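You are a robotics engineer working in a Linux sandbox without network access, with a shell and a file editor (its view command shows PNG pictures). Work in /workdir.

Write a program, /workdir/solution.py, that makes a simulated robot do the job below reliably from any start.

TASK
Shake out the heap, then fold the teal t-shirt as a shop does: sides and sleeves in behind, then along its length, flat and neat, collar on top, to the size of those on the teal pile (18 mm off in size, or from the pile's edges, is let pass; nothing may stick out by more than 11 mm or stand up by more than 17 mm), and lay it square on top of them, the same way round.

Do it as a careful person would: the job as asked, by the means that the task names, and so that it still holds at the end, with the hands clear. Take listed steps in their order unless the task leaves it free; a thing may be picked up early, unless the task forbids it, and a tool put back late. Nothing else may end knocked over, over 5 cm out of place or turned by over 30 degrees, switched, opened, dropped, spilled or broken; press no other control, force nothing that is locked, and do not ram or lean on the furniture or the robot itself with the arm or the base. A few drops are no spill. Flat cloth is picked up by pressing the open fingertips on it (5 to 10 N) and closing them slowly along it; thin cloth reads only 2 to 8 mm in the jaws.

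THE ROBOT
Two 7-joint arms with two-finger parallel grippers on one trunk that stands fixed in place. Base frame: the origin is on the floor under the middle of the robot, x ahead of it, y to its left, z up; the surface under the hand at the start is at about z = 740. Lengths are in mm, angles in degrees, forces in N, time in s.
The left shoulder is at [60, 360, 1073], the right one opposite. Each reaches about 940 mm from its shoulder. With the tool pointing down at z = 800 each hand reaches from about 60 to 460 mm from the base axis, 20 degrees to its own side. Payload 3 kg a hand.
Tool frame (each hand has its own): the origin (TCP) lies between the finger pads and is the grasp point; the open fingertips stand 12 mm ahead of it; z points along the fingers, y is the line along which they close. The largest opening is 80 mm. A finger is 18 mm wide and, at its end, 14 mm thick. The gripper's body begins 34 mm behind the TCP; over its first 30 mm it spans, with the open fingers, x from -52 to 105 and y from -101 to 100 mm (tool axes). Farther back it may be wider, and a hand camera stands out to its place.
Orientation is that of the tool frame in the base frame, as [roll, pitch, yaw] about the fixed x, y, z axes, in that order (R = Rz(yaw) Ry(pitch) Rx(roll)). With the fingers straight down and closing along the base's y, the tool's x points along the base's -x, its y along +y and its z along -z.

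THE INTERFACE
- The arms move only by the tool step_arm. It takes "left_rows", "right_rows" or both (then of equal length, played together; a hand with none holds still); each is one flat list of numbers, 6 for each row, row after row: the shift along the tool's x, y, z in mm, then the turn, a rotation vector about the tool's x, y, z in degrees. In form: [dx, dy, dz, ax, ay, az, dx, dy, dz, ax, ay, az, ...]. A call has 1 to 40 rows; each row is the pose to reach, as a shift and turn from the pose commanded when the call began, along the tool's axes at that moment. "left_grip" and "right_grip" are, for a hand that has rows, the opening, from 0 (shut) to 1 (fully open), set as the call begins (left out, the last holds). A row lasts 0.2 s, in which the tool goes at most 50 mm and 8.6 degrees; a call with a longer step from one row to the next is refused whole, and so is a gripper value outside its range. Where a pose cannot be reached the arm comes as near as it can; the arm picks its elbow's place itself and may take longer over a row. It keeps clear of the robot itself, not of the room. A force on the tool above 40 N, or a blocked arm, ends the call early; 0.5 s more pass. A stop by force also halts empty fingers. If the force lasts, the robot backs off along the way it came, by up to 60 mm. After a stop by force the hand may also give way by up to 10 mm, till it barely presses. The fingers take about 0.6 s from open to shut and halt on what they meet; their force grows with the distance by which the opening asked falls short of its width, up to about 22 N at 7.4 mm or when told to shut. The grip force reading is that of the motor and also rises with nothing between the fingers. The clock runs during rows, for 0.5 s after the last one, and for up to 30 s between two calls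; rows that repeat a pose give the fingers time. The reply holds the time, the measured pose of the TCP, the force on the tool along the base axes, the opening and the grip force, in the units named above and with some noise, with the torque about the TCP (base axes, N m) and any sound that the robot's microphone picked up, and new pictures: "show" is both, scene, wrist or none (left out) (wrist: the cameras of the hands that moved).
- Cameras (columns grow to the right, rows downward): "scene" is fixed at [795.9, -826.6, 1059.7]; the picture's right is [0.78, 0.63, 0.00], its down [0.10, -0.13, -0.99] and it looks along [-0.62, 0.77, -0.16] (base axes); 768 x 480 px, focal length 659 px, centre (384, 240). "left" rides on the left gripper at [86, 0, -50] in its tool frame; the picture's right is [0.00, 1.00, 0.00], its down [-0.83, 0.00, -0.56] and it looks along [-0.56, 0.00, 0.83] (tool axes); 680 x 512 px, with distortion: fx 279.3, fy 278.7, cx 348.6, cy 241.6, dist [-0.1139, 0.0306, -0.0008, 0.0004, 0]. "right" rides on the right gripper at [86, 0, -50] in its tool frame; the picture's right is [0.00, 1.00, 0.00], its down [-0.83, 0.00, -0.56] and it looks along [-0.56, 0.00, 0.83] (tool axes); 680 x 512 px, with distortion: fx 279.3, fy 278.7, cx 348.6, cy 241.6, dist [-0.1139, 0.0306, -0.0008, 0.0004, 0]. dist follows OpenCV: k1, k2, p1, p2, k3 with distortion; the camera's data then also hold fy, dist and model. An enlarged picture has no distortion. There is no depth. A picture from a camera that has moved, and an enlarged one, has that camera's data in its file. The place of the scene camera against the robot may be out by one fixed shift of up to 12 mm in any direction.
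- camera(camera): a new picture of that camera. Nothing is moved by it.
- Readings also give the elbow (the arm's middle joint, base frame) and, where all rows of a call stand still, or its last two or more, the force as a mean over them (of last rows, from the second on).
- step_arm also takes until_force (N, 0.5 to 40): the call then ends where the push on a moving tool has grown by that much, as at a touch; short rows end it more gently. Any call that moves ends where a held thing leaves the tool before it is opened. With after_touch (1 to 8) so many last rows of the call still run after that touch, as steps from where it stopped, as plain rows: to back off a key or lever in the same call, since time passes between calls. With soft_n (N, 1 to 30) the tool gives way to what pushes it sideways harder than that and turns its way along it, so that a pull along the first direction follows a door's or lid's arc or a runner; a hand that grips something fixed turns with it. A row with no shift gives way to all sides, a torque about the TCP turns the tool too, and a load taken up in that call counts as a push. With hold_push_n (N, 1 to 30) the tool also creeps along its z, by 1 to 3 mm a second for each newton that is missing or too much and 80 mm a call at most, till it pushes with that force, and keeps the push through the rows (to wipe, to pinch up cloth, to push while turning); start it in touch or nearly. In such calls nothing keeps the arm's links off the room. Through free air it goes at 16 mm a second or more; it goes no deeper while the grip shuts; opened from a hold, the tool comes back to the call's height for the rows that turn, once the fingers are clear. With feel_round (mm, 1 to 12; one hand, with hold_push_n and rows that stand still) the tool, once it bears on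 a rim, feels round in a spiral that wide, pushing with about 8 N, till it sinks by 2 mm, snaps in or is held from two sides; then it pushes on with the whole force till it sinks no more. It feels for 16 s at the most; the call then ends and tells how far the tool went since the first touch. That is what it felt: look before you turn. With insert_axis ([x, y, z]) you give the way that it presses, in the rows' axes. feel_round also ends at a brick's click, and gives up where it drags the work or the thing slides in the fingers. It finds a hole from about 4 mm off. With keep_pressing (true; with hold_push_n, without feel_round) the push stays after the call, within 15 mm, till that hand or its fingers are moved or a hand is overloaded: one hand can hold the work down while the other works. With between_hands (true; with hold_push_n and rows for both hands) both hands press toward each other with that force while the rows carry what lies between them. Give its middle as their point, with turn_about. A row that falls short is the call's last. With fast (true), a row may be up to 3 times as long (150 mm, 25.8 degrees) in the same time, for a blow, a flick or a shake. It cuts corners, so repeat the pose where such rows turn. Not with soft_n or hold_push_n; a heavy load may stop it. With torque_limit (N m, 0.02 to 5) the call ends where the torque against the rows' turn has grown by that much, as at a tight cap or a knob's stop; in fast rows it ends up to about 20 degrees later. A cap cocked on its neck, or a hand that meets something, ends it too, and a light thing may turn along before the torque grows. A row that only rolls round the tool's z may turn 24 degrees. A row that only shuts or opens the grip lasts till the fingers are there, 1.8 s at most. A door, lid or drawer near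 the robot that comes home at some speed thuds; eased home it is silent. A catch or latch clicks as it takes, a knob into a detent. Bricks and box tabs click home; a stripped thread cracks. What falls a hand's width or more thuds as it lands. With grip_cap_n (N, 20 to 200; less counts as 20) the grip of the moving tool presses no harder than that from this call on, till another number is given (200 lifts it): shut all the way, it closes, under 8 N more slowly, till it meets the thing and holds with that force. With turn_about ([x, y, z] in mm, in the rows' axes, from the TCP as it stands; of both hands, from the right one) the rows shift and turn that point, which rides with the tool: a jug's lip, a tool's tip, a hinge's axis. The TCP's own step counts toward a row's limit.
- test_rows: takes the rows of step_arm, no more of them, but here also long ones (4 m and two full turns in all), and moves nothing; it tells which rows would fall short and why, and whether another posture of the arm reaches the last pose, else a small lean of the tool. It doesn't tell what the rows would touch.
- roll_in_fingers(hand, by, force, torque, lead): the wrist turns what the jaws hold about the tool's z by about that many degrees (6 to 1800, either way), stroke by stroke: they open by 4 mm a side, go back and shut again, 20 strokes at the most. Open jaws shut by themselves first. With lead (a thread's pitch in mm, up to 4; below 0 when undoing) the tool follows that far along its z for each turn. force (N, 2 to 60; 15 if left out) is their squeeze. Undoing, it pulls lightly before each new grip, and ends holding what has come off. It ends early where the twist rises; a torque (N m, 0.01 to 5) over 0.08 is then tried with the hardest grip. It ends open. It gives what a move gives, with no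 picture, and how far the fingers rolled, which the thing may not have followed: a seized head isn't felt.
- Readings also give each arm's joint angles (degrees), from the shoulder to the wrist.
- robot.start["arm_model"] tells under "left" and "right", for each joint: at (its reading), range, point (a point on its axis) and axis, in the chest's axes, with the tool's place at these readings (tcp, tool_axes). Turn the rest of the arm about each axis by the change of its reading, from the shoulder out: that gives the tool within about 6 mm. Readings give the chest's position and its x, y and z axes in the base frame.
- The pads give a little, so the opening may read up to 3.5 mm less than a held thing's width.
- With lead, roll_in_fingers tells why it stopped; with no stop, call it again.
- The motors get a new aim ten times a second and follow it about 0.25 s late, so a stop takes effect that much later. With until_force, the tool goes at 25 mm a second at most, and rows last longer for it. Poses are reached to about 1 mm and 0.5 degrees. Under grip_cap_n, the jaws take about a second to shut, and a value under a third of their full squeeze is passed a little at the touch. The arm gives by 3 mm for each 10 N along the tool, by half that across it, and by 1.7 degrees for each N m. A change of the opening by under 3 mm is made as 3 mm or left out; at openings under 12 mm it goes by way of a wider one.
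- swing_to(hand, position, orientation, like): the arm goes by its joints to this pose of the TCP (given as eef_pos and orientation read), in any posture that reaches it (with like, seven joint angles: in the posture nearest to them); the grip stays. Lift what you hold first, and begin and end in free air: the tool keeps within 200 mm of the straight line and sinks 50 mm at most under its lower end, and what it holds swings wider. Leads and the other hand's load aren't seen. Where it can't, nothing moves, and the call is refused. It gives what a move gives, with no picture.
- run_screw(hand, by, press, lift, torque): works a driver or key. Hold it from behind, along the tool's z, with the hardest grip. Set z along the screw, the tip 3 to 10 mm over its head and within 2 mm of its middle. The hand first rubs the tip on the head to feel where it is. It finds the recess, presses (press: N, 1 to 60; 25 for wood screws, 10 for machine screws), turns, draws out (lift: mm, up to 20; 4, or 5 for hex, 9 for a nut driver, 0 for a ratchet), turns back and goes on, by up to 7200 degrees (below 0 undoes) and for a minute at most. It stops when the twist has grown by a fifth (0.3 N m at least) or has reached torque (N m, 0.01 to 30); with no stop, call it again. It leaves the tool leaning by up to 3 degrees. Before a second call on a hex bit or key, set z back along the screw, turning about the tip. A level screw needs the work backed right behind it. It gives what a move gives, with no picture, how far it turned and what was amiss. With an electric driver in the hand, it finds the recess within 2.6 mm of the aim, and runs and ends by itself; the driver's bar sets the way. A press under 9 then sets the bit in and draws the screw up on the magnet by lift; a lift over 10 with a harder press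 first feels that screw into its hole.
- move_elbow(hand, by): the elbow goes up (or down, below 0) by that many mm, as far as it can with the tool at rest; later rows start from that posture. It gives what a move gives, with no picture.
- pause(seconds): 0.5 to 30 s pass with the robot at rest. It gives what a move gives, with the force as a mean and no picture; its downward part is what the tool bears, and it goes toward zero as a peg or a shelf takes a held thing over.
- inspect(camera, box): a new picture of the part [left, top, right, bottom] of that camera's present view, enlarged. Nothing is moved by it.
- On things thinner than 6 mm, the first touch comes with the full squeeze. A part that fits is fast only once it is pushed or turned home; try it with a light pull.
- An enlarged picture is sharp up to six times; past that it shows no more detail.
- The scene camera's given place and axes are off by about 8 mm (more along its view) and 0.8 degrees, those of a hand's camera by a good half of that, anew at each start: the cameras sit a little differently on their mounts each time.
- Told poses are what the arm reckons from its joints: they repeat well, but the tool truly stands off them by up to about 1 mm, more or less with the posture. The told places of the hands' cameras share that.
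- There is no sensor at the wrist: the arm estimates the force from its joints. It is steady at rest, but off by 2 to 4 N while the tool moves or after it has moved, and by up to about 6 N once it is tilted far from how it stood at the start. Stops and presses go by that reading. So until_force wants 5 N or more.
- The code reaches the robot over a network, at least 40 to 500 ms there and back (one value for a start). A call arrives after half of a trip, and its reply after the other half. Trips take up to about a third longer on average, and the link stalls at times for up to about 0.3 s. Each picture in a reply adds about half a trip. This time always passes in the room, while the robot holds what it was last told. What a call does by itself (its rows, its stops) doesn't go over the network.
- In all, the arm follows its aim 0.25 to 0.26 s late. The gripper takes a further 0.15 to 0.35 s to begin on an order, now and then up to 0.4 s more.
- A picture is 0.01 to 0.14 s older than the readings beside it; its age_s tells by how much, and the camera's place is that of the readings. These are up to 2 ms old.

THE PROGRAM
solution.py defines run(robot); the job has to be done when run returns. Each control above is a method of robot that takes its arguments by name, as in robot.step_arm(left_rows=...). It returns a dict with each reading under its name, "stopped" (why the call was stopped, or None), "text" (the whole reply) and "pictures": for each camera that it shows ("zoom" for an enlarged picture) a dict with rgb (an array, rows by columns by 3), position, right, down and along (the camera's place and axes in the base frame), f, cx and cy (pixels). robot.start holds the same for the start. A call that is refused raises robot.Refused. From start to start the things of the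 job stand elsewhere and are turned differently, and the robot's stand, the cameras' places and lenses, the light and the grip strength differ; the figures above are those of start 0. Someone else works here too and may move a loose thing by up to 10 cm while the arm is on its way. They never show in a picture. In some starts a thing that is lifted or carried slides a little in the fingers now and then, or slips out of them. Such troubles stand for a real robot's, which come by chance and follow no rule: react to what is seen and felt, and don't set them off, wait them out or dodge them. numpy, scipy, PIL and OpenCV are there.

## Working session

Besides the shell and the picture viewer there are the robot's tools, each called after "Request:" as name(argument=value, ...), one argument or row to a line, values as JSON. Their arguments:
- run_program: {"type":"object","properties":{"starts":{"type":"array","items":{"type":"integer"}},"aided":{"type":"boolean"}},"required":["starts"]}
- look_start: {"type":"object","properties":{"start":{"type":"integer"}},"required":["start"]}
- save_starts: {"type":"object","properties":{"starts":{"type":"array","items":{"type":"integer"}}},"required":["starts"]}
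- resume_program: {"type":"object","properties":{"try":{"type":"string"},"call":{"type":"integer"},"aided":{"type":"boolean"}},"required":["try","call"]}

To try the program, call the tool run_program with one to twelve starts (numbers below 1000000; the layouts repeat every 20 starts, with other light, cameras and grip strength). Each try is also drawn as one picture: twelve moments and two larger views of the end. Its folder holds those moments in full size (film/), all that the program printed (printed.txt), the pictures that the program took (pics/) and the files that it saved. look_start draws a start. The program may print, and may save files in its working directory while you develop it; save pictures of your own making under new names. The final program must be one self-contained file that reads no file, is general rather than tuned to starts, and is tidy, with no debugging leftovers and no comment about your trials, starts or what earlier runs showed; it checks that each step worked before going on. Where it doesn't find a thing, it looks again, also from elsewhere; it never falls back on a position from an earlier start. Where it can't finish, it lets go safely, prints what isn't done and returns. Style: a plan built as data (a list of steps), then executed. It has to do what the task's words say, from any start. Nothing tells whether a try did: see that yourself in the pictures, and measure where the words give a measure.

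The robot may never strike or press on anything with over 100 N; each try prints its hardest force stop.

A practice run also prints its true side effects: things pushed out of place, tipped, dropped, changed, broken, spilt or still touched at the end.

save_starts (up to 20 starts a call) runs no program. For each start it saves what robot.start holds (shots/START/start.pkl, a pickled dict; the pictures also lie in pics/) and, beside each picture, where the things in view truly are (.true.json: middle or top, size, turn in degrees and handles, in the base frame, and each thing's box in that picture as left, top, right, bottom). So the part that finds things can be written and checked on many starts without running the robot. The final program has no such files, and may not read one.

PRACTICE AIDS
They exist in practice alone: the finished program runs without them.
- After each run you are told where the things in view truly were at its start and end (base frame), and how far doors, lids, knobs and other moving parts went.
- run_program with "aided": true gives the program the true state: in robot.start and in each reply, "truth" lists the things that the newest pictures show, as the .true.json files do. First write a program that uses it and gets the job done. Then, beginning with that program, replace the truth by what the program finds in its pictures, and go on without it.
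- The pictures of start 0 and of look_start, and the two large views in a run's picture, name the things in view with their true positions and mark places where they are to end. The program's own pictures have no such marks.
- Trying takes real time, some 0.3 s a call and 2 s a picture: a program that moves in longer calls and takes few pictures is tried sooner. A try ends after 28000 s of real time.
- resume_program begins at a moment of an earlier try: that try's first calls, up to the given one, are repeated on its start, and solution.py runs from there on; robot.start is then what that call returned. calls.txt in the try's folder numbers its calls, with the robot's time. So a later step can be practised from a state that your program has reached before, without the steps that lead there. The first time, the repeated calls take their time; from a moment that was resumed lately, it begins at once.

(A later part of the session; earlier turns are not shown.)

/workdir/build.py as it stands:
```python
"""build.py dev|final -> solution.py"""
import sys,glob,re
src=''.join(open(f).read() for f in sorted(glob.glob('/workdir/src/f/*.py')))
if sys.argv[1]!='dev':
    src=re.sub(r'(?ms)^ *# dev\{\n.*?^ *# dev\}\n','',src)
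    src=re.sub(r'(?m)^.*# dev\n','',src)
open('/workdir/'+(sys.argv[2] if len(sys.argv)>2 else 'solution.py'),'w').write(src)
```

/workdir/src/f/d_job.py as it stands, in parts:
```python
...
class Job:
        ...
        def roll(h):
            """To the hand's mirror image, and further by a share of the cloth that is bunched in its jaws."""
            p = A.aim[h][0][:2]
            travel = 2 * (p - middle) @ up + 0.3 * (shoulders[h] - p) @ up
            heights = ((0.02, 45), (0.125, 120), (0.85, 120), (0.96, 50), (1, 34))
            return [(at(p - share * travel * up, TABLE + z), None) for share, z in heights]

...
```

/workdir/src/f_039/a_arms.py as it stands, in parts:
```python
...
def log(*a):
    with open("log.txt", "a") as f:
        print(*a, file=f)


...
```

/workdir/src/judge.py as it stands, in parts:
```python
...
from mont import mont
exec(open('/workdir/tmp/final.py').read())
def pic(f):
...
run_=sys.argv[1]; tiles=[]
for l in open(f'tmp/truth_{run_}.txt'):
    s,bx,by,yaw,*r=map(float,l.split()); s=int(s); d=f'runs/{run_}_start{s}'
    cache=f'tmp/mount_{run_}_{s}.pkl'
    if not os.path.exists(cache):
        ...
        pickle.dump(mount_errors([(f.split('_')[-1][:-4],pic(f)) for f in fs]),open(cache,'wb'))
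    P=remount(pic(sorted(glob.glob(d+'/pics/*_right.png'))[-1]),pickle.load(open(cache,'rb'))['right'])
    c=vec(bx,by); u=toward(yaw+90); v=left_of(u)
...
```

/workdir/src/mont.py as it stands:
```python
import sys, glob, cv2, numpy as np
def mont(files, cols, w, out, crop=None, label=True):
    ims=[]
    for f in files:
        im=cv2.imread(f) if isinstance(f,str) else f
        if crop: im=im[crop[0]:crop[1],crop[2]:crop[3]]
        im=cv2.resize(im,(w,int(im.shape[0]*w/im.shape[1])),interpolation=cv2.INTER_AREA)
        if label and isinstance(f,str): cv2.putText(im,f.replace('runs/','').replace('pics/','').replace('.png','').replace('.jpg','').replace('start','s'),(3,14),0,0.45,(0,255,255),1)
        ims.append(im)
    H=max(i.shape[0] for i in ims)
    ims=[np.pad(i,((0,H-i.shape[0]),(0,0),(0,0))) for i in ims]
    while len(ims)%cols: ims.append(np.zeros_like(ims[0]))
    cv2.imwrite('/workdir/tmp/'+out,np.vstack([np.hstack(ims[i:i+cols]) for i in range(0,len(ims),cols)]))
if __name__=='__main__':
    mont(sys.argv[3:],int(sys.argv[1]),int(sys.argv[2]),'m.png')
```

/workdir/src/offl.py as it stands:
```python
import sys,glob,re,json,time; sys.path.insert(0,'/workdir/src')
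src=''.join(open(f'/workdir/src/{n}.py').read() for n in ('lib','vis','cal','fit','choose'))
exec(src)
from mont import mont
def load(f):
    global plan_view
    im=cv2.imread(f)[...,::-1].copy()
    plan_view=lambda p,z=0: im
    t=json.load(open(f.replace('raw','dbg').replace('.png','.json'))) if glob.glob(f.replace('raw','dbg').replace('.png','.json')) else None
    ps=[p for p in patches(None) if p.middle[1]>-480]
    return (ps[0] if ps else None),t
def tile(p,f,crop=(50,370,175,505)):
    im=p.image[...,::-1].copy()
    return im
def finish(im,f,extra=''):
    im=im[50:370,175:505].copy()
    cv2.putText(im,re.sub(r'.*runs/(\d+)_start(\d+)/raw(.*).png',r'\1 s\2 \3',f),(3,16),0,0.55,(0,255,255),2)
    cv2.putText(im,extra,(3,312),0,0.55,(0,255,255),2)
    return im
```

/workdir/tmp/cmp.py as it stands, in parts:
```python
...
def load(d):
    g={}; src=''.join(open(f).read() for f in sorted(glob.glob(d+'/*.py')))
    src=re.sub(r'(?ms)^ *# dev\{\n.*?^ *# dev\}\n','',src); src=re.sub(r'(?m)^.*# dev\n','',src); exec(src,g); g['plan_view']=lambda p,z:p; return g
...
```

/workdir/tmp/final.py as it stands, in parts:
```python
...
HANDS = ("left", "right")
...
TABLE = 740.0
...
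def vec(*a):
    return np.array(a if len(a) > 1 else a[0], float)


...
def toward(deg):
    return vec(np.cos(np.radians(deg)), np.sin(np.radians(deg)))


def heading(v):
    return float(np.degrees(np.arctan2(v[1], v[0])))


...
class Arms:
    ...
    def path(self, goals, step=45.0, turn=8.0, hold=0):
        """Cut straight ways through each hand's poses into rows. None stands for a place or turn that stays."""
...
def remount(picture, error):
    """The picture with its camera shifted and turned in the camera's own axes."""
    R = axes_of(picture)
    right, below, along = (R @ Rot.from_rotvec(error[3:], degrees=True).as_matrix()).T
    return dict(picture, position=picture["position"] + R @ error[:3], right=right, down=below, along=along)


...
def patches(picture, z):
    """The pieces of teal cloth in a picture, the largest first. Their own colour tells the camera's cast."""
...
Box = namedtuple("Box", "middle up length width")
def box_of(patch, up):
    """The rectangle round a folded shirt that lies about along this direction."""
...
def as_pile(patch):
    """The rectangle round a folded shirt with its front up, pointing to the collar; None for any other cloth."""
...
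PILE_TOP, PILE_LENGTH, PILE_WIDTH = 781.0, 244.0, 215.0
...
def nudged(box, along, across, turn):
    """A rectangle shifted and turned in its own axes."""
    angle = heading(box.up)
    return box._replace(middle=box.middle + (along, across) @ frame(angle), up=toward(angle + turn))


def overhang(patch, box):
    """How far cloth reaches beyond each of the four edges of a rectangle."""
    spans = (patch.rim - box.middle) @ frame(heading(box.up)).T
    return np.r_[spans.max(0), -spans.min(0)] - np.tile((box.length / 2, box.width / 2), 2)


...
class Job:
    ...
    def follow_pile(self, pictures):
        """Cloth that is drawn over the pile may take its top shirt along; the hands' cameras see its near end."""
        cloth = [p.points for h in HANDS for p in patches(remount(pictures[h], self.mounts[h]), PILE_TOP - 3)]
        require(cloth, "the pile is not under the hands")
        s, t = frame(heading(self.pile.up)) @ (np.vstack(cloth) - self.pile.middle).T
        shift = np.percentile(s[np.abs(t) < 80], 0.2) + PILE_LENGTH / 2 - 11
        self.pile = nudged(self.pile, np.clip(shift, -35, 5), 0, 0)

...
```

```bash
cd /workdir && cat runs/039_start213/printed.txt | tail -30; wc -l runs/039_start213/calls.txt; sed -n '150,290p' runs/039_start213/calls.txt | cut -c1-230; ls runs/039_start213/pics | tail -50
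```

```text
fold the other side in: the fold is off its line
pat it flat: the shirt's edges lie [-5.0, 7.0, 1.0, 14.0] mm outside the pile's
lay the shirt out face down: the shirt won't come off
lay the shirt out face down: the shirt won't come off
lay the shirt out face down: the shirt won't come off
lay the shirt out face down: the shirt won't come off
lay the shirt out face down: the shirt won't come off
not done: lay the shirt out face down; fold one side in; fold the other side in; fold the shirt along its length; slide the pile near; lay the shirt on the pile; pat it flat
434 runs/039_start213/calls.txt
150 475.4 s step_arm
151 475.9 s camera
152 479.9 s step_arm
153 481.9 s step_arm
154 485.1 s step_arm
155 488.5 s step_arm
156 493.3 s step_arm
157 499.1 s step_arm
158 503.9 s step_arm
159 504.3 s camera
160 508.5 s step_arm
161 510.4 s step_arm
162 513.5 s step_arm
163 516.6 s step_arm
164 519.4 s step_arm
165 520.5 s step_arm
166 523.5 s step_arm
167 528.5 s step_arm
168 531.5 s step_arm
169 535.8 s step_arm
170 536.3 s camera
171 541.1 s step_arm
172 543.0 s step_arm
173 546.2 s step_arm
174 549.9 s step_arm
175 553.2 s step_arm
176 554.3 s step_arm
177 557.3 s step_arm
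178 563.0 s step_arm
179 566.3 s step_arm
180 570.6 s step_arm
181 572.6 s swing_to
182 573.0 s camera
183 577.5 s step_arm
184 579.4 s step_arm
185 582.6 s step_arm
186 587.0 s step_arm
187 592.6 s step_arm
188 597.3 s step_arm
189 597.7 s camera
190 601.5 s step_arm
191 603.4 s step_arm
192 606.0 s step_arm
193 609.3 s step_arm
194 614.2 s step_arm
195 620.2 s step_arm
196 625.0 s step_arm
197 625.5 s camera
198 629.2 s step_arm
199 631.2 s step_arm
200 634.5 s step_arm
201 637.4 s step_arm
202 640.6 s step_arm
203 641.8 s step_arm
204 644.8 s step_arm
205 649.7 s step_arm
206 652.9 s step_arm
207 657.8 s step_arm
208 660.1 s swing_to
209 660.5 s camera
210 665.0 s step_arm
211 666.9 s step_arm
212 668.0 s step_arm
213 670.4 s step_arm
214 674.2 s step_arm
215 677.0 s step_arm
216 678.1 s step_arm
217 681.1 s step_arm
218 686.8 s step_arm
219 690.1 s step_arm
220 694.5 s step_arm
221 694.9 s camera
222 699.5 s step_arm
223 701.4 s step_arm
224 703.5 s step_arm
225 709.3 s step_arm
226 715.2 s step_arm
227 720.7 s step_arm
228 721.1 s camera
229 725.9 s step_arm
230 727.9 s step_arm
231 730.2 s step_arm
232 733.4 s step_arm
233 738.2 s step_arm
234 743.9 s step_arm
235 748.7 s step_arm
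236 749.1 s camera
237 754.0 s step_arm
238 756.0 s step_arm
239 758.3 s step_arm
240 761.7 s step_arm
241 763.6 s step_arm
242 764.8 s step_arm
243 767.7 s step_arm
244 772.7 s step_arm
245 776.0 s step_arm
246 780.1 s step_arm
247 780.5 s camera
248 784.8 s step_arm
249 786.8 s step_arm
250 792.7 s step_arm
251 798.0 s step_arm
252 804.1 s step_arm
253 809.0 s step_arm
254 809.4 s camera
255 813.2 s step_arm
256 815.2 s step_arm
257 817.5 s step_arm
258 820.9 s step_arm
259 825.8 s step_arm
260 831.5 s step_arm
261 836.4 s step_arm
262 836.8 s camera
263 840.8 s step_arm
264 842.8 s step_arm
265 845.9 s step_arm
266 849.2 s step_arm
267 853.5 s step_arm
268 854.6 s step_arm
269 857.6 s step_arm
270 862.6 s step_arm
271 865.9 s step_arm
272 870.1 s step_arm
273 872.4 s swing_to
274 872.8 s camera
275 878.5 s step_arm
276 880.5 s step_arm
277 883.6 s step_arm
278 887.1 s step_arm
279 891.1 s step_arm
280 892.2 s step_arm
281 895.1 s step_arm
282 900.7 s step_arm
283 904.0 s step_arm
284 908.5 s step_arm
285 908.9 s camera
286 913.3 s step_arm
287 915.3 s step_arm
288 916.8 s step_arm
289 920.4 s step_arm
290 923.8 s step_arm
274_right.json
274_right.png
283_left.json
283_left.png
294_right.json
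294_right.png
302_left.json
302_left.png
311_right.json
311_right.png
323_right.json
323_right.png
335_right.json
335_right.png
347_right.json
347_right.png
361_right.json
361_right.png
378_right.json
378_right.png
390_right.json
390_right.png
392_right.json
392_right.png
407_right.json
407_right.png
409_right.json
409_right.png
414_left.json
414_left.png
414_right.json
414_right.png
420_right.json
420_right.png
428_right.json
428_right.png
434_right.json
434_right.png
444_right.json
444_right.png
453_right.json
453_right.png
463_right.json
463_right.png
472_right.json
472_right.png
481_right.json
481_right.png
489_right.json
489_right.png
```

View /workdir/runs/039_start214/film.png

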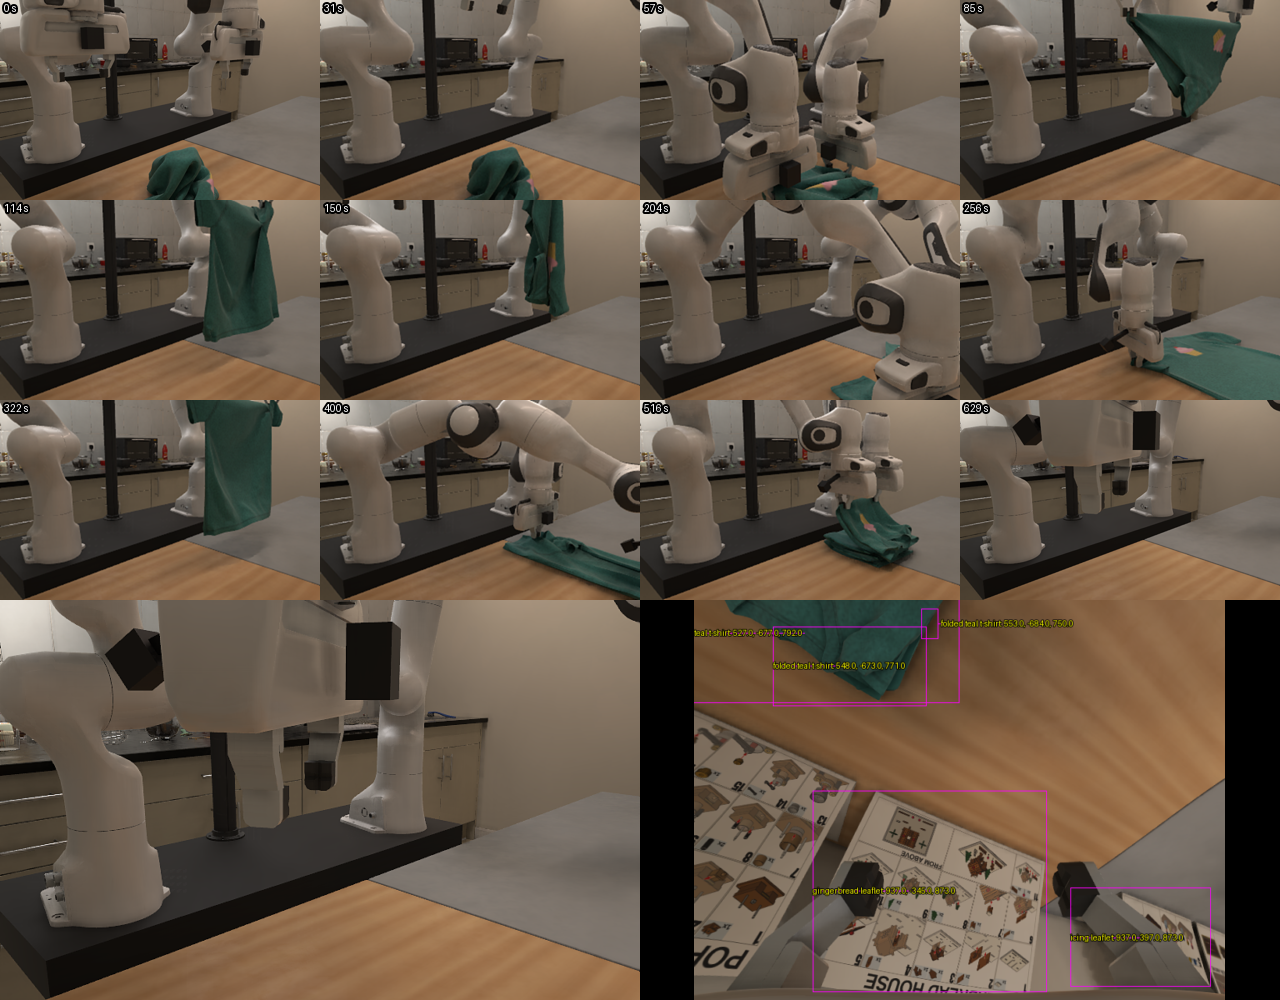

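```bash
cd /workdir && python3 src/mont.py 3 560 runs/039_start213/pics/{409_right,414_left,414_right,420_right,428_right,434_right,444_right,472_right,489_right}.png; sed -n '335,434p' runs/039_start213/calls.txt | awk '{printf "%s %s %s | ", $1,$2,$4}'; cat src/exp.py; cat xb.sh; cat src/x8.py
```

```text
335 1046.0 step_arm | 336 1050.3 step_arm | 337 1050.8 camera | 338 1055.8 step_arm | 339 1056.2 camera | 340 1060.2 step_arm | 341 1064.3 step_arm | 342 1075.9 step_arm | 343 1077.1 step_arm | 344 1084.8 step_arm | 345 1085.9 step_arm | 346 1089.9 step_arm | 347 1091.2 step_arm | 348 1094.2 step_arm | 349 1095.4 step_arm | 350 1107.2 step_arm | 351 1108.4 step_arm | 352 1112.9 step_arm | 353 1113.3 camera | 354 1115.8 step_arm | 355 1116.2 camera | 356 1120.6 step_arm | 357 1122.5 step_arm | 358 1124.3 step_arm | 359 1127.2 step_arm | 360 1130.7 step_arm | 361 1133.6 step_arm | 362 1137.2 step_arm | 363 1139.5 step_arm | 364 1144.7 step_arm | 365 1145.1 camera | 366 1147.7 step_arm | 367 1155.5 step_arm | 368 1163.2 step_arm | 369 1171.0 step_arm | 370 1178.7 step_arm | 371 1186.0 step_arm | 372 1188.7 step_arm | 373 1189.2 camera | 374 1191.8 step_arm | 375 1193.4 step_arm | 376 1197.5 step_arm | 377 1199.6 swing_to | 378 1203.3 step_arm | 379 1203.8 camera | 380 1207.8 step_arm | 381 1212.3 step_arm | 382 1214.2 step_arm | 383 1217.6 step_arm | 384 1220.8 step_arm | 385 1225.0 step_arm | 386 1226.5 step_arm | 387 1230.3 step_arm | 388 1230.7 camera | 389 1234.7 step_arm | 390 1238.4 step_arm | 391 1240.4 step_arm | 392 1242.2 step_arm | 393 1245.3 step_arm | 394 1249.2 step_arm | 395 1250.8 step_arm | 396 1254.6 step_arm | 397 1255.0 camera | 398 1259.0 step_arm | 399 1262.8 step_arm | 400 1264.8 step_arm | 401 1266.3 step_arm | 402 1269.4 step_arm | 403 1273.5 step_arm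 | 404 1275.1 step_arm | 405 1278.8 step_arm | 406 1279.2 camera | 407 1283.3 step_arm | 408 1287.2 step_arm | 409 1289.1 step_arm | 410 1291.0 step_arm | 411 1294.2 step_arm | 412 1298.9 step_arm | 413 1300.4 step_arm | 414 1304.1 step_arm | 415 1304.6 camera | 416 1308.6 step_arm | 417 1312.5 step_arm | 418 1314.4 step_arm | 419 1316.2 step_arm | 420 1319.3 step_arm | 421 1323.3 step_arm | 422 1324.9 step_arm | 423 1329.0 step_arm | 424 1329.5 camera | 425 1333.9 step_arm | 426 1337.8 step_arm | 427 1354.0 step_arm | 428 1369.4 step_arm | 429 1370.6 step_arm | 430 1375.1 step_arm | 431 1375.5 camera | 432 1378.1 step_arm | 433 1379.7 step_arm | 434 1382.2 step_arm | 

STATES = {
    14: dict(mounts=([1.76,2.14,-14.15,-0.32,0.14,-0.14], [0.56,0.54,2.78,-0.14,-0.38,0.47]), pile=(498.2, -246.8, 2.6), home=(538.7, -677, -7.3)),
    6: dict(mounts=([-1.91,2.61,1.93,-0.2,-0.54,0.25], [0.08,5.03,9.59,0.38,0.26,-0.26]), pile=(501.5, -246.9, 2.7), home=(540, -677, 0)),
}


def boxed(x, y, deg):
    return Box(vec(x, y), toward(deg), 226, 199)


def say(A, name):
    t = A.truth
    c = np.array(t["own_corners"])
    print(f"{name:10s} t={A.last['time']:.1f} D={np.linalg.norm(c[0] - c[1]):.0f} top={t['top_z']:.0f} H={c[:2].round().tolist()} S={c[2:].round().tolist()} N={np.round(t['neck']).tolist()}")


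def resumed(robot, k):
    job, s = Job(robot), STATES[k]
    job.mounts = dict(zip(HANDS, map(vec, s["mounts"])))
    job.pile, job.home = boxed(*s["pile"]), boxed(*s["home"])
    job.box = box_of(job.look(TABLE + 14, (450, 20, 1180)), vec(-1, 0))
    say(job.arms, "packet")
    print(job.box)
    return job


def result(job, name="laid"):
    A, pile = job.arms, job.pile
    job.pile_height = PILE_TOP + 14
    top = job.over_pile(job.pile_among)
    spans = (top.rim - pile.middle) @ frame(heading(pile.up)).T
    dump(name, top, truth=A.truth)
    log("OUTLINE", name, [], A.boxes)
    say(A, name)
    st = lambda q: [*((vec(q)[:2] - pile.middle) @ frame(heading(pile.up)).T).round().tolist(), q[2]]
    print("   spans", spans.min(0).round(), spans.max(0).round(), "corners", [st(q) for q in A.truth["corners"]])
#!/bin/sh
cd /workdir; python3 build.py dev; cat src/exp.py src/$1.py >> solution.py


def run(robot):
    job = Job(robot)
    A = job.arms
    for h in HANDS:
        A.settle(h, A.pose(h), False)
        A.shut[h] = True
    job.mounts = dict(zip(HANDS, vec([1.99, 1.97, -2.47, -0.03, 0.11, -0.08, 1.47, -0.39, -4.29, 0.16, 0.13, -0.12]).reshape(2, 6)))
    pile = job.pile = boxed(393.6, 10.6, 2.6)
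    job.packet = Box(vec(661, 18), toward(1.3), 227, 206)
    job.measure_packet = job.pinch_edges = lambda *a, **k: None
    job.shirt = type("S", (), dict(edge=lambda *a: None))()
    for act in (Job.lay_on_pile, Job.pat_flat):
        print(attempt(job, "step", act), A.boxes)
        say(A, "state")
    job.pile = pile
    result(job)
    print(*[l for l in open("log.txt") if l.startswith(("FOLLOW", "OUTLINE"))])
```

View /workdir/tmp/m.png

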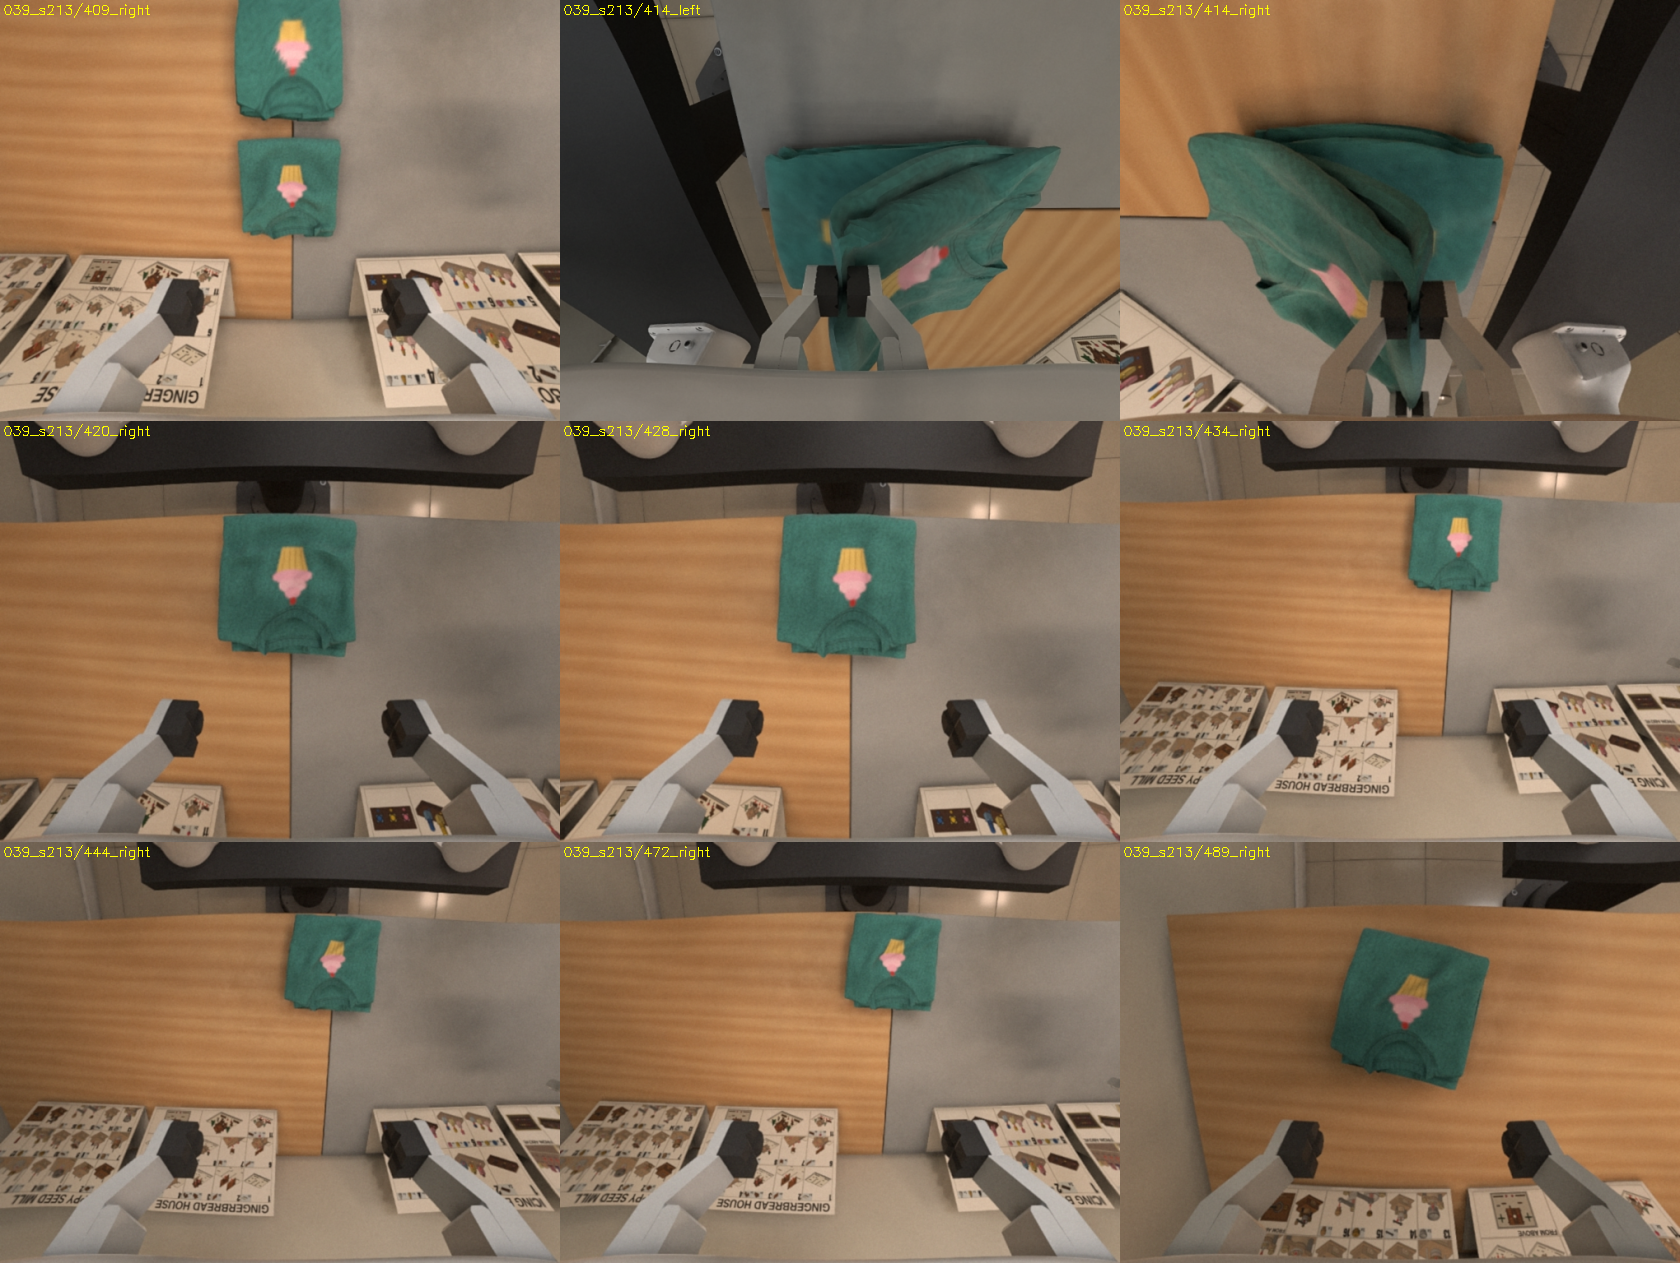

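```bash
cd /workdir && ls runs | awk -F_ '{print $1}' | uniq -c | tail -20; ls runs/*/dbg*_done.json | tail -30; f=$(ls runs/*/dbg*_done.json | tail -1); cat $f; ls src
```

```text
      1 020
     12 021
      1 022
      1 023
      1 024
      1 025
      1 026
      1 027
     12 028
      1 029
      1 030
     12 031
      1 032
      1 033
      1 034
      1 035
      1 036
      1 037
      1 038
     12 039
runs/016_start5/dbg13_done.json
runs/016_start6/dbg15_done.json
runs/016_start7/dbg11_done.json
runs/016_start9/dbg16_done.json
runs/018_start14/dbg05_done.json
runs/021_start100/dbg13_done.json
runs/021_start101/dbg13_done.json
runs/021_start103/dbg12_done.json
runs/021_start106/dbg29_done.json
runs/021_start108/dbg17_done.json
runs/021_start110/dbg13_done.json
runs/021_start111/dbg12_done.json
runs/021_start112/dbg29_done.json
runs/021_start115/dbg15_done.json
runs/021_start116/dbg16_done.json
runs/021_start118/dbg13_done.json
runs/021_start119/dbg12_done.json
runs/027_start110/dbg04_done.json
runs/028_start124/dbg13_done.json
runs/028_start124/dbg38_done.json
runs/028_start125/dbg12_done.json
runs/028_start127/dbg15_done.json
runs/028_start130/dbg14_done.json
runs/028_start131/dbg12_done.json
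runs/028_start132/dbg11_done.json
runs/028_start133/dbg21_done.json
runs/028_start134/dbg23_done.json
runs/028_start136/dbg13_done.json
runs/028_start136/dbg38_done.json
runs/028_start137/dbg20_done.json
{"name": "teal t-shirt", "centre": [552.0, -676.0, 792.0], "corners": [[413.0, -619.0, 787.0], [489.0, -807.0, 787.0], [698.0, -724.0, 794.0], [628.0, -541.0, 787.0]], "top_z": 811.0, "own_corners": [[647.0, -614.0, 790.0], [666.0, -657.0, 792.0], [576.0, -736.0, 801.0], [603.0, -666.0, 787.0]], "lies_open": 0.28, "neck": [665.0, -635.0, 788.0]}boxes.py
cal.py
choose.py
chroma.py
cuffs.py
e1.py
e10.py
e11.py
e2.py
e3.py
e4.py
e5.py
e6.py
e7.py
e8.py
e9.py
exp.py
f
f_016
f_021
f_028
f_031
f_039
final.py
fit.py
hem.py
judge.py
kin.py
lenq.py
lib.py
mock.py
mont.py
offl.py
pinchq.py
pinkq.py
res.py
sides.py
splay.py
strip.py
summ.py
twist.py
variant.py
view.py
vis.py
x1.py
x2.py
x3.py
x4.py
x5.py
x6.py
x7.py
x8.py
zoom.py
```

```bash
cd /workdir && cat src/lenq.py | head -30; cat > tmp/sz.py <<'EOF'
import glob,json,numpy as np,cv2,re,sys
for run in ('021','028'):
  for d in sorted(glob.glob(f'runs/{run}_start*')):
    fs=sorted(glob.glob(d+'/dbg*_done.json'))
    if not fs: continue
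    t=json.load(open(fs[-1])); c=np.array(t['corners'])[:,:2]
    L=[l for l in open(d+'/log.txt') if l.startswith('OUTLINE')]
    b=eval(L[-1].split('[]',1)[1]) if '[]' in L[-1] else None
    if not b: print(d,L[-1][:150]); continue
    top=max(b,key=lambda x:x[0][2]); low=min(b,key=lambda x:x[0][2])
    a=np.radians(top[1]); F=np.array([[np.cos(a),np.sin(a)],[-np.sin(a),np.cos(a)]])
    s=(c-top[0][:2])@F.T
    sm=[l for l in L if 'smooth' in l][-1].split(']')[0]
    print(d[5:],s.round().astype(int).tolist(),'sides',np.linalg.norm(c-np.roll(c,1,0),axis=1).round().tolist(),'top',t['top_z'],'low',((np.array(low[0][:2])-top[0][:2])@F.T).round(),sm[15:])
EOF
python3 tmp/sz.py
```

```text
"""Collar against hem: on the table and on the pile."""
import sys,glob,json,re,numpy as np
run=sys.argv[1]
for d in sorted(glob.glob(f'runs/{run}_start*'),key=lambda d:int(d.split('start')[1])):
    L=open(d+'/log.txt').read()
    s=d.split('/')[1]+' '
    v=re.search(r"^\{.*\}",L,re.M)
    for n in ('foldside','measurepacket','laid','smooth'):
        f=sorted(glob.glob(f'{d}/dbg*_{n}.json'))
        if not f: continue
        t=json.load(open(f[-1])); c=np.array(t['corners']); o=np.array(t['own_corners']); N=np.array(t['neck'])
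        x=np.sort(c[:,0])
        s+=f"| {n[:5]} ends {x[:2].mean():.0f} {x[2:].mean():.0f} L={x[2:].mean()-x[:2].mean():.0f} H={o[:2,0].mean():.0f} N={N[0]:.0f} H-N={o[:2,0].mean()-N[0]:.0f} "
    print(s, 'MISS' if re.search(r'STRIP.*\n(?:(?!PACKET).*\n)*?MISSED',L) else '', v and v[0][12:])
021_start100 [[-114, -112], [133, -99], [135, 89], [-117, 98]] sides [210.0, 247.0, 189.0, 253.0] top 811.0 low [  9. -11.] [6.0, 2.8, 2.7, 4.6
021_start101 [[7, -677], [20, -893], [268, -858], [249, -662]] sides [242.0, 216.0, 250.0, 197.0] top 811.0 low [ 9. -8.] [4.6, 4.9, 5.1, -1.1
021_start103 [[-117, -117], [128, -100], [123, 103], [-125, 100]] sides [217.0, 246.0, 203.0, 248.0] top 814.0 low [0. 0.] [3.6, 6.4, 4.5, 1.3
021_start106 [[-110, 104], [-105, -118], [138, -88], [125, 102]] sides [235.0, 222.0, 246.0, 190.0] top 813.0 low [17. -3.] [1.0, 9.5, 1.0, 4.6
021_start108 [[-113, -108], [127, -100], [121, 100], [-113, 103]] sides [211.0, 240.0, 200.0, 234.0] top 808.0 low [11. -3.] [-5.5, 1.0, 2.3, -2.9
021_start110 [[-93, -120], [142, -107], [137, 86], [-96, 86]] sides [206.0, 235.0, 193.0, 233.0] top 808.0 low [ 29. -11.] [-9.9, -0.5, 12.1, 1.5
021_start111 [[-97, -115], [140, -101], [146, 90], [-100, 102]] sides [217.0, 237.0, 191.0, 245.0] top 812.0 low [19. -7.] [3.3, 3.4, 4.5, 14.1
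021_start112 [[-95, -111], [140, -100], [142, 93], [-96, 99]] sides [210.0, 236.0, 193.0, 238.0] top 809.0 low [23. -9.] [-8.8, -1.3, 10.2, -2.0
021_start115 [[-115, 103], [-117, -108], [132, -91], [133, 106]] sides [248.0, 211.0, 249.0, 198.0] top 816.0 low [ 9. -1.] [6.3, 3.3, 0.9, 3.3
021_start116 [[-121, 104], [-112, -109], [136, -93], [142, 102]] sides [263.0, 214.0, 248.0, 195.0] top 818.0 low [ 6. -3.] [15.9, 12.6, 6.2, -4.3
021_start118 [[-118, 104], [-117, -107], [132, -95], [133, 90]] sides [252.0, 211.0, 249.0, 185.0] top 813.0 low [ 7. -4.] [7.1, 4.7, -0.2, 1.7
021_start119 [[-120, -107], [124, -104], [123, 103], [-119, 94]] sides [200.0, 244.0, 207.0, 242.0] top 811.0 low [  7. -12.] [-3.0, 1.2, 5.4, 3.2
028_start124 [[-119, 105], [-113, -114], [121, -96], [119, 98]] sides [238.0, 219.0, 234.0, 195.0] top 809.0 low [23.  3.] [-8.2, 5.9, 6.1, 10.0
028_start125 [[-110, 102], [-114, -108], [121, -99], [123, 93]] sides [234.0, 210.0, 235.0, 192.0] top 811.0 low [12. -1.] [-2.3, -4.5, -4.3, 5.4
028_start127 [[-115, 101], [-113, -115], [119, -96], [121, 102]] sides [236.0, 216.0, 233.0, 198.0] top 815.0 low [ 6. -5.] [-1.3, 5.4, 5.6, 1.1
028_start130 [[-124, -106], [105, -102], [112, 92], [-120, 104]] sides [211.0, 230.0, 194.0, 232.0] top 810.0 low [  8. -12.] [-10.6, 0.7, 6.9, 0.8
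028_start131 [[-119, -107], [122, -99], [118, 101], [-117, 96]] sides [203.0, 241.0, 199.0, 235.0] top 810.0 low [ 7. -6.] [-5.9, 0.1, 6.1, 4.3
028_start132 [[-120, -112], [119, -104], [114, 96], [-121, 101]] sides [213.0, 239.0, 201.0, 235.0] top 811.0 low [ 8. -9.] [-9.0, 2.7, 6.3, 7.9
028_start133 [[-112, -120], [120, -117], [114, 93], [-113, 112]] sides [232.0, 231.0, 210.0, 228.0] top 812.0 low [ 10. -12.] [-8.4, 6.6, 3.1, 3.6
028_start134 [[-119, -112], [117, -111], [110, 98], [-120, 98]] sides [210.0, 237.0, 209.0, 230.0] top 811.0 low [  8. -11.] [-12.7, 4.9, 5.9, 6.9
028_start136 [[-118, 99], [-117, -105], [123, -93], [112, 108]] sides [231.0, 203.0, 240.0, 201.0] top 813.0 low [ 9. -5.] [-7.2, 0.2, -0.3, 1.0
028_start137 [[-121, 95], [-121, -107], [104, -109], [107, 87]] sides [229.0, 203.0, 225.0, 196.0] top 811.0 low [ 9. -4.] [-6.1, -7.1, 5.5, -3.6
```

```bash
cd /workdir && for s in 124 136; do echo == $s; grep -n -A22 -m1 "FAILED lay the shirt on\|FAILED pat" runs/028_start$s/log.txt | head -3; awk '/FAILED (lay the shirt on|pat)/{f=1} f{print; n++} n>34{exit}' runs/028_start$s/log.txt | cut -c1-200; done; grep -l "won't come off" runs/*/printed.txt; wc -l runs/039_start*/calls.txt
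```

```text
== 124
295:FAILED lay the shirt on the pile the shirt's edges lie [-17.0, 19.0, 13.0, 9.0] mm outside the pile's
296-#114 let_go:1  t=340.8 wall=1689 stop=None
297-   l p=[630.4, 480.0, 1030.3] err=0.1/0.0 F=[0.5, 0.1, -0.5] w=79.6 q=[-20, 8, 8, 114, -2, 58, -41]
FAILED lay the shirt on the pile the shirt's edges lie [-17.0, 19.0, 13.0, 9.0] mm outside the pile's
#114 let_go:1  t=340.8 wall=1689 stop=None
   l p=[630.4, 480.0, 1030.3] err=0.1/0.0 F=[0.5, 0.1, -0.5] w=79.6 q=[-20, 8, 8, 114, -2, 58, -41]
   r p=[447.9, 34.0, 1099.5] err=0.1/0.0 F=[1.2, 0.2, -0.4] w=79.6 q=[51, 12, -12, 97, 18, 91, 35]
#115 clear:10  t=342.1 wall=1690 stop=None
   l p=[629.6, 479.0, 1030.1] err=1.1/0.1 F=[1.0, 0.3, -0.1] w=79.6 q=[-20, 8, 8, 114, -2, 57, -41]
#116 clear:10  t=345.9 wall=1694 stop=None
   r p=[630.8, -480.4, 1029.9] err=0.9/0.1 F=[1.5, -0.5, -1.9] w=79.6 q=[26, 11, -39, 114, 8, 58, -48]
#117 clear:10 SWING t=348.0 wall=1696 stop=None
   r p=[629.6, -479.7, 1030.0] err=0.5/0.2 F=[-0.4, -0.7, -3.3] w=79.6 q=[-12, 8, 1, 114, 0, 58, -42]
#118 seek:3  t=351.6 wall=1700 stop=None
   r p=[469.1, -101.4, 1331.0] err=1.9/0.2 F=[-2.5, -1.4, -2.5] w=79.6 q=[7, 2, 22, 75, 8, 117, 32]
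   l p=[630.0, 479.9, 1029.6] err=0.4/0.2 F=[-0.1, 0.1, 0.0] w=79.6 q=[-20, 8, 8, 114, -2, 57, -41]
#120 make_room:9  t=355.7 wall=1704 stop=None
   r p=[630.7, -479.8, 1030.0] err=0.7/0.2 F=[0.4, -0.4, -2.8] w=79.6 q=[-11, 8, -1, 114, 0, 57, -42]
#121 pinch:5  t=360.0 wall=1715 stop=None
   l p=[399.2, 33.8, 824.1] err=1.2/0.2 F=[0.5, 0.3, 0.1] w=47.6 q=[10, 18, 30, 142, -23, 24, 60]
#122 pinch:6  t=361.7 wall=1731 stop=None
   l p=[399.1, 33.8, 814.6] err=9.1/0.1 F=[1.0, -0.5, -0.1] w=47.6 q=[11, 20, 29, 142, -25, 23, 61]
#123 pinch:13  t=365.0 wall=1768 stop=None
   l p=[399.2, 33.3, 803.0] err=11.6/0.1 F=[0.4, 0.4, 5.0] w=2.1 q=[13, 22, 27, 141, -27, 22, 63]
#124 set_down:3  t=366.3 wall=1785 stop=None
   r p=[630.7, -479.5, 1029.6] err=0.9/0.2 F=[0.1, -0.6, -2.0] w=79.6 q=[-11, 8, -1, 114, 0, 57, -42]
#125 set_down:4  t=373.3 wall=1839 stop=None
   l p=[569.9, 530.7, 797.9] err=2.2/0.2 F=[-0.1, 0.9, -0.8] w=2.1 q=[-11, 27, -7, 129, 8, 25, -24]
#126 let_go:1  t=376.4 wall=1857 stop=None
   l p=[569.5, 531.1, 868.0] err=1.1/0.2 F=[-0.6, 0.3, -0.4] w=80.1 q=[-10, 17, -9, 130, 5, 33, -22]
#127 seek:3  t=380.1 wall=1861 stop=None
   r p=[469.9, -100.4, 1330.4] err=0.6/0.1 F=[1.6, -1.3, -2.2] w=79.6 q=[9, 2, 20, 75, 8, 117, 32]
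   l p=[629.8, 479.7, 1029.3] err=0.8/0.2 F=[-0.6, 0.4, 0.6] w=80.1 q=[-7, 8, -5, 115, 1, 57, -42]
#129 seek:3  t=383.6 wall=1864 stop=None
   r p=[448.6, 33.3, 1100.3] err=0.5/0.4 F=[-0.2, -0.3, -2.2] w=79.6 q=[17, 13, 25, 98, 11, 89, 40]
   l p=[630.1, 478.8, 1029.3] err=1.4/0.2 F=[-1.2, 0.0, 0.3] w=80.1 q=[-7, 8, -5, 114, 1, 57, -42]
#130 seek:3 SWING t=384.9 wall=1865 stop=None
   r p=[448.6, 33.3, 1100.2] err=0.4/0.2 F=[-0.8, 0.8, -2.2] w=79.6 q=[23, 12, 18, 97, 12, 90, 40]
== 136
284:FAILED lay the shirt on the pile the shirt's edges lie [5.0, 19.0, -5.0, -5.0] mm outside the pile's
285-#111 let_go:1  t=320.7 wall=1632 stop=None
286-   l p=[629.9, 479.8, 1030.0] err=0.1/0.1 F=[0.6, 0.5, -0.8] w=79.6 q=[-13, 8, 2, 114, 0, 57, -42]
FAILED lay the shirt on the pile the shirt's edges lie [5.0, 19.0, -5.0, -5.0] mm outside the pile's
#111 let_go:1  t=320.7 wall=1632 stop=None
   l p=[629.9, 479.8, 1030.0] err=0.1/0.1 F=[0.6, 0.5, -0.8] w=79.6 q=[-13, 8, 2, 114, 0, 57, -42]
   r p=[456.0, 5.2, 1099.5] err=0.1/0.0 F=[-0.1, 1.9, -1.3] w=80.0 q=[44, 10, -8, 100, 16, 91, 34]
#112 clear:10  t=321.9 wall=1633 stop=None
   l p=[629.9, 479.8, 1030.0] err=0.2/0.1 F=[0.7, 0.4, -0.8] w=79.6 q=[-13, 8, 2, 114, 0, 57, -42]
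#113 clear:10  t=325.5 wall=1636 stop=None
   r p=[628.5, -481.0, 1030.3] err=1.8/0.4 F=[-1.0, 0.9, -0.7] w=80.0 q=[19, 9, -32, 114, 6, 58, -46]
#114 clear:10 SWING t=327.2 wall=1637 stop=None
   r p=[630.0, -480.2, 1030.3] err=0.4/0.2 F=[1.1, -0.2, 0.0] w=80.0 q=[-12, 8, 0, 114, 0, 58, -42]
#115 seek:3  t=330.9 wall=1640 stop=None
   r p=[469.5, -99.0, 1329.4] err=1.3/0.2 F=[0.3, 1.0, -1.3] w=80.0 q=[8, 2, 21, 75, 8, 117, 32]
   l p=[629.9, 480.2, 1029.8] err=0.3/0.1 F=[0.6, -0.2, -0.9] w=79.6 q=[-13, 8, 2, 114, 0, 57, -42]
#117 make_room:9  t=334.7 wall=1644 stop=None
   r p=[629.9, -480.6, 1029.6] err=0.7/0.3 F=[0.8, 1.0, -0.6] w=80.0 q=[-11, 8, -1, 115, 0, 57, -42]
#118 pinch:5  t=338.4 wall=1650 stop=None
   l p=[404.9, 5.6, 822.6] err=1.9/0.4 F=[2.1, 0.9, -0.7] w=47.7 q=[20, 20, 23, 138, -18, 26, 58]
#119 pinch:6  t=340.0 wall=1665 stop=None
   l p=[404.7, 5.8, 810.6] err=12.2/0.4 F=[0.5, -0.7, 0.2] w=47.7 q=[22, 22, 22, 137, -19, 24, 59]
#120 pinch:13  t=343.2 wall=1701 stop=None
   l p=[405.4, 5.6, 803.0] err=7.6/0.4 F=[1.0, -1.1, 6.2] w=4.8 q=[22, 23, 21, 137, -20, 22, 60]
#121 set_down:3  t=344.4 wall=1711 stop=None
   r p=[629.9, -480.4, 1029.7] err=0.5/0.3 F=[1.2, 0.2, -1.5] w=80.0 q=[-11, 8, -1, 115, 0, 57, -42]
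#122 set_down:4  t=351.6 wall=1771 stop=None
   l p=[569.3, 530.1, 799.7] err=0.8/0.3 F=[1.0, 0.3, -0.9] w=4.4 q=[-5, 27, -12, 129, 12, 25, -27]
#123 let_go:1  t=354.9 wall=1791 stop=None
   l p=[569.9, 530.0, 869.8] err=0.3/0.2 F=[0.8, 0.8, 0.0] w=80.0 q=[-3, 17, -15, 130, 8, 33, -24]
#124 seek:3  t=358.3 wall=1795 stop=None
   r p=[469.5, -100.1, 1330.3] err=0.6/0.2 F=[0.2, -0.2, -0.3] w=80.0 q=[9, 3, 20, 75, 8, 117, 32]
   l p=[630.8, 480.0, 1029.8] err=0.8/0.3 F=[0.6, 1.1, 0.0] w=80.0 q=[-1, 8, -11, 114, 2, 57, -44]
#126 seek:3  t=360.7 wall=1799 stop=None
   r p=[456.8, 5.5, 1099.9] err=0.9/0.1 F=[0.6, -0.3, 0.5] w=80.0 q=[15, 11, 24, 100, 11, 90, 38]
   l p=[630.1, 480.1, 1029.8] err=0.2/0.2 F=[1.5, -0.3, -0.4] w=80.0 q=[-1, 8, -11, 114, 2, 57, -44]
   as_pile [403.4   6. ] -1.5 229 201 0.95
PILE [403.4   6. ] -1.5 [([399.0, 7.0, 771.0], -2.0, 0), ([411.0, 1.0, 750.0], -3.0, 0)]
runs/039_start213/printed.txt
  151 runs/039_start212/calls.txt
  434 runs/039_start213/calls.txt
  214 runs/039_start214/calls.txt
  123 runs/039_start215/calls.txt
  118 runs/039_start216/calls.txt
  187 runs/039_start217/calls.txt
  353 runs/039_start218/calls.txt
  128 runs/039_start219/calls.txt
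  172 runs/039_start220/calls.txt
  133 runs/039_start221/calls.txt
  141 runs/039_start222/calls.txt
  150 runs/039_start223/calls.txt
 2304 total
```

```bash
cd /workdir && cat > tmp/rep.py <<'EOF'
import sys,glob,json,os,pickle,cv2,numpy as np
exec(open('/workdir/tmp/final.py').read())
def pic(f):
    d={k:(np.array(v) if isinstance(v,list) else v) for k,v in json.load(open(f[:-4]+'.json')).items()}
    d['rgb']=cv2.imread(f)[...,::-1].copy(); return d
run_=sys.argv[1]
for l in open(f'tmp/truth_{run_}.txt'):
    s,bx,by,yaw,*r=map(float,l.split()); s=int(s); d=f'runs/{run_}_start{s}'
    M=pickle.load(open(f'tmp/mount_{run_}_{s}.pkl','rb'))
    fs=sorted(glob.glob(d+'/pics/*_right.png'))
    k=max(i for i,f in enumerate(fs) if os.path.exists(f.replace('right','left')))
    see=lambda f,z,h='right':patches(remount(pic(f),M[h]),z)
    near=lambda ps,c:min(ps,key=lambda p:np.linalg.norm(p.middle-c))
    pile=as_pile(near(see(fs[k-2],PILE_TOP-6),vec(400,10)))
    pk=box_of(near(see(fs[k-1],TABLE+18),vec(660,10)),vec(1,0))
    J=Job.__new__(Job); J.mounts=M; J.pile=p0=nudged(pile,0,3,0)
    J.follow_pile({h:pic(fs[k].replace('right',h)) for h in HANDS})
    sh=(J.pile.middle-p0.middle)@p0.up
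    B=J.pile._replace(length=244,width=215)
    o=[overhang(near(see(fs[k+i],795),B.middle),B).round().astype(int).tolist() for i in (1,2)]
    c=vec(bx,by); u=toward(yaw+90)
    e=overhang(near(see(fs[-1],795),c),Box(c,u,244,215)).round().astype(int).tolist()
    print(s,'packet %.0fx%.0f turn %.1f'%(pk.length,pk.width,heading(pk.up)-heading(pile.up)),'pile %.0fx%.0f'%(pile.length,pile.width),'follow %.1f'%sh,'laid',o[0],'patted',o[1],'end(true)',e)
EOF
python3 tmp/rep.py 039
```

```text
212 packet 228x211 turn -0.8 pile 227x199 follow -1.7 laid [-2, 5, 5, 4] patted [-2, 3, 7, 4] end(true) [-4, 2, 3, 5]
213 packet 223x211 turn -0.3 pile 228x201 follow -1.3 laid [-4, 6, -1, 11] patted [-4, 8, 1, 13] end(true) [-9, -2, 4, 23]
214 packet 229x207 turn -2.6 pile 228x201 follow -2.3 laid [-12, 1, 4, -2] patted [-12, 1, 6, -1] end(true) [-15, -2, 7, 1]
215 packet 226x205 turn -0.8 pile 227x200 follow -4.0 laid [-5, 0, 5, 2] patted [-5, 0, 7, 2] end(true) [-9, -4, 5, 6]
216 packet 228x199 turn -0.2 pile 228x201 follow -2.3 laid [-10, -2, 1, -7] patted [-10, -2, 7, -6] end(true) [-11, -6, 6, -3]
217 packet 227x211 turn -1.6 pile 228x201 follow -2.3 laid [-1, 7, -5, 3] patted [-1, 7, -1, 3] end(true) [-4, 7, -1, 5]
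218 packet 228x207 turn -1.2 pile 227x200 follow -1.3 laid [-7, -3, 1, 6] patted [-7, -1, 5, 6] end(true) [-6, -2, 1, 5]
219 packet 228x205 turn -1.4 pile 227x201 follow -3.3 laid [-6, 1, 2, 3] patted [-7, 1, 6, 3] end(true) [-7, -2, 5, 5]
220 packet 232x204 turn -1.9 pile 228x202 follow -3.3 laid [-10, 7, 6, 0] patted [-11, 6, 10, 1] end(true) [-13, 0, 8, 6]
221 packet 230x206 turn -0.8 pile 226x199 follow -3.2 laid [-7, 0, -2, 6] patted [-7, 0, -1, 6] end(true) [-10, 2, 0, 4]
222 packet 228x201 turn -0.5 pile 227x199 follow -2.9 laid [1, 4, -3, -6] patted [1, 2, 1, -6] end(true) [-1, 3, 5, -5]
223 packet 223x201 turn -1.4 pile 227x201 follow -2.9 laid [-4, -1, 2, 2] patted [-6, -1, 5, 4] end(true) [-9, -7, 4, 7]
```

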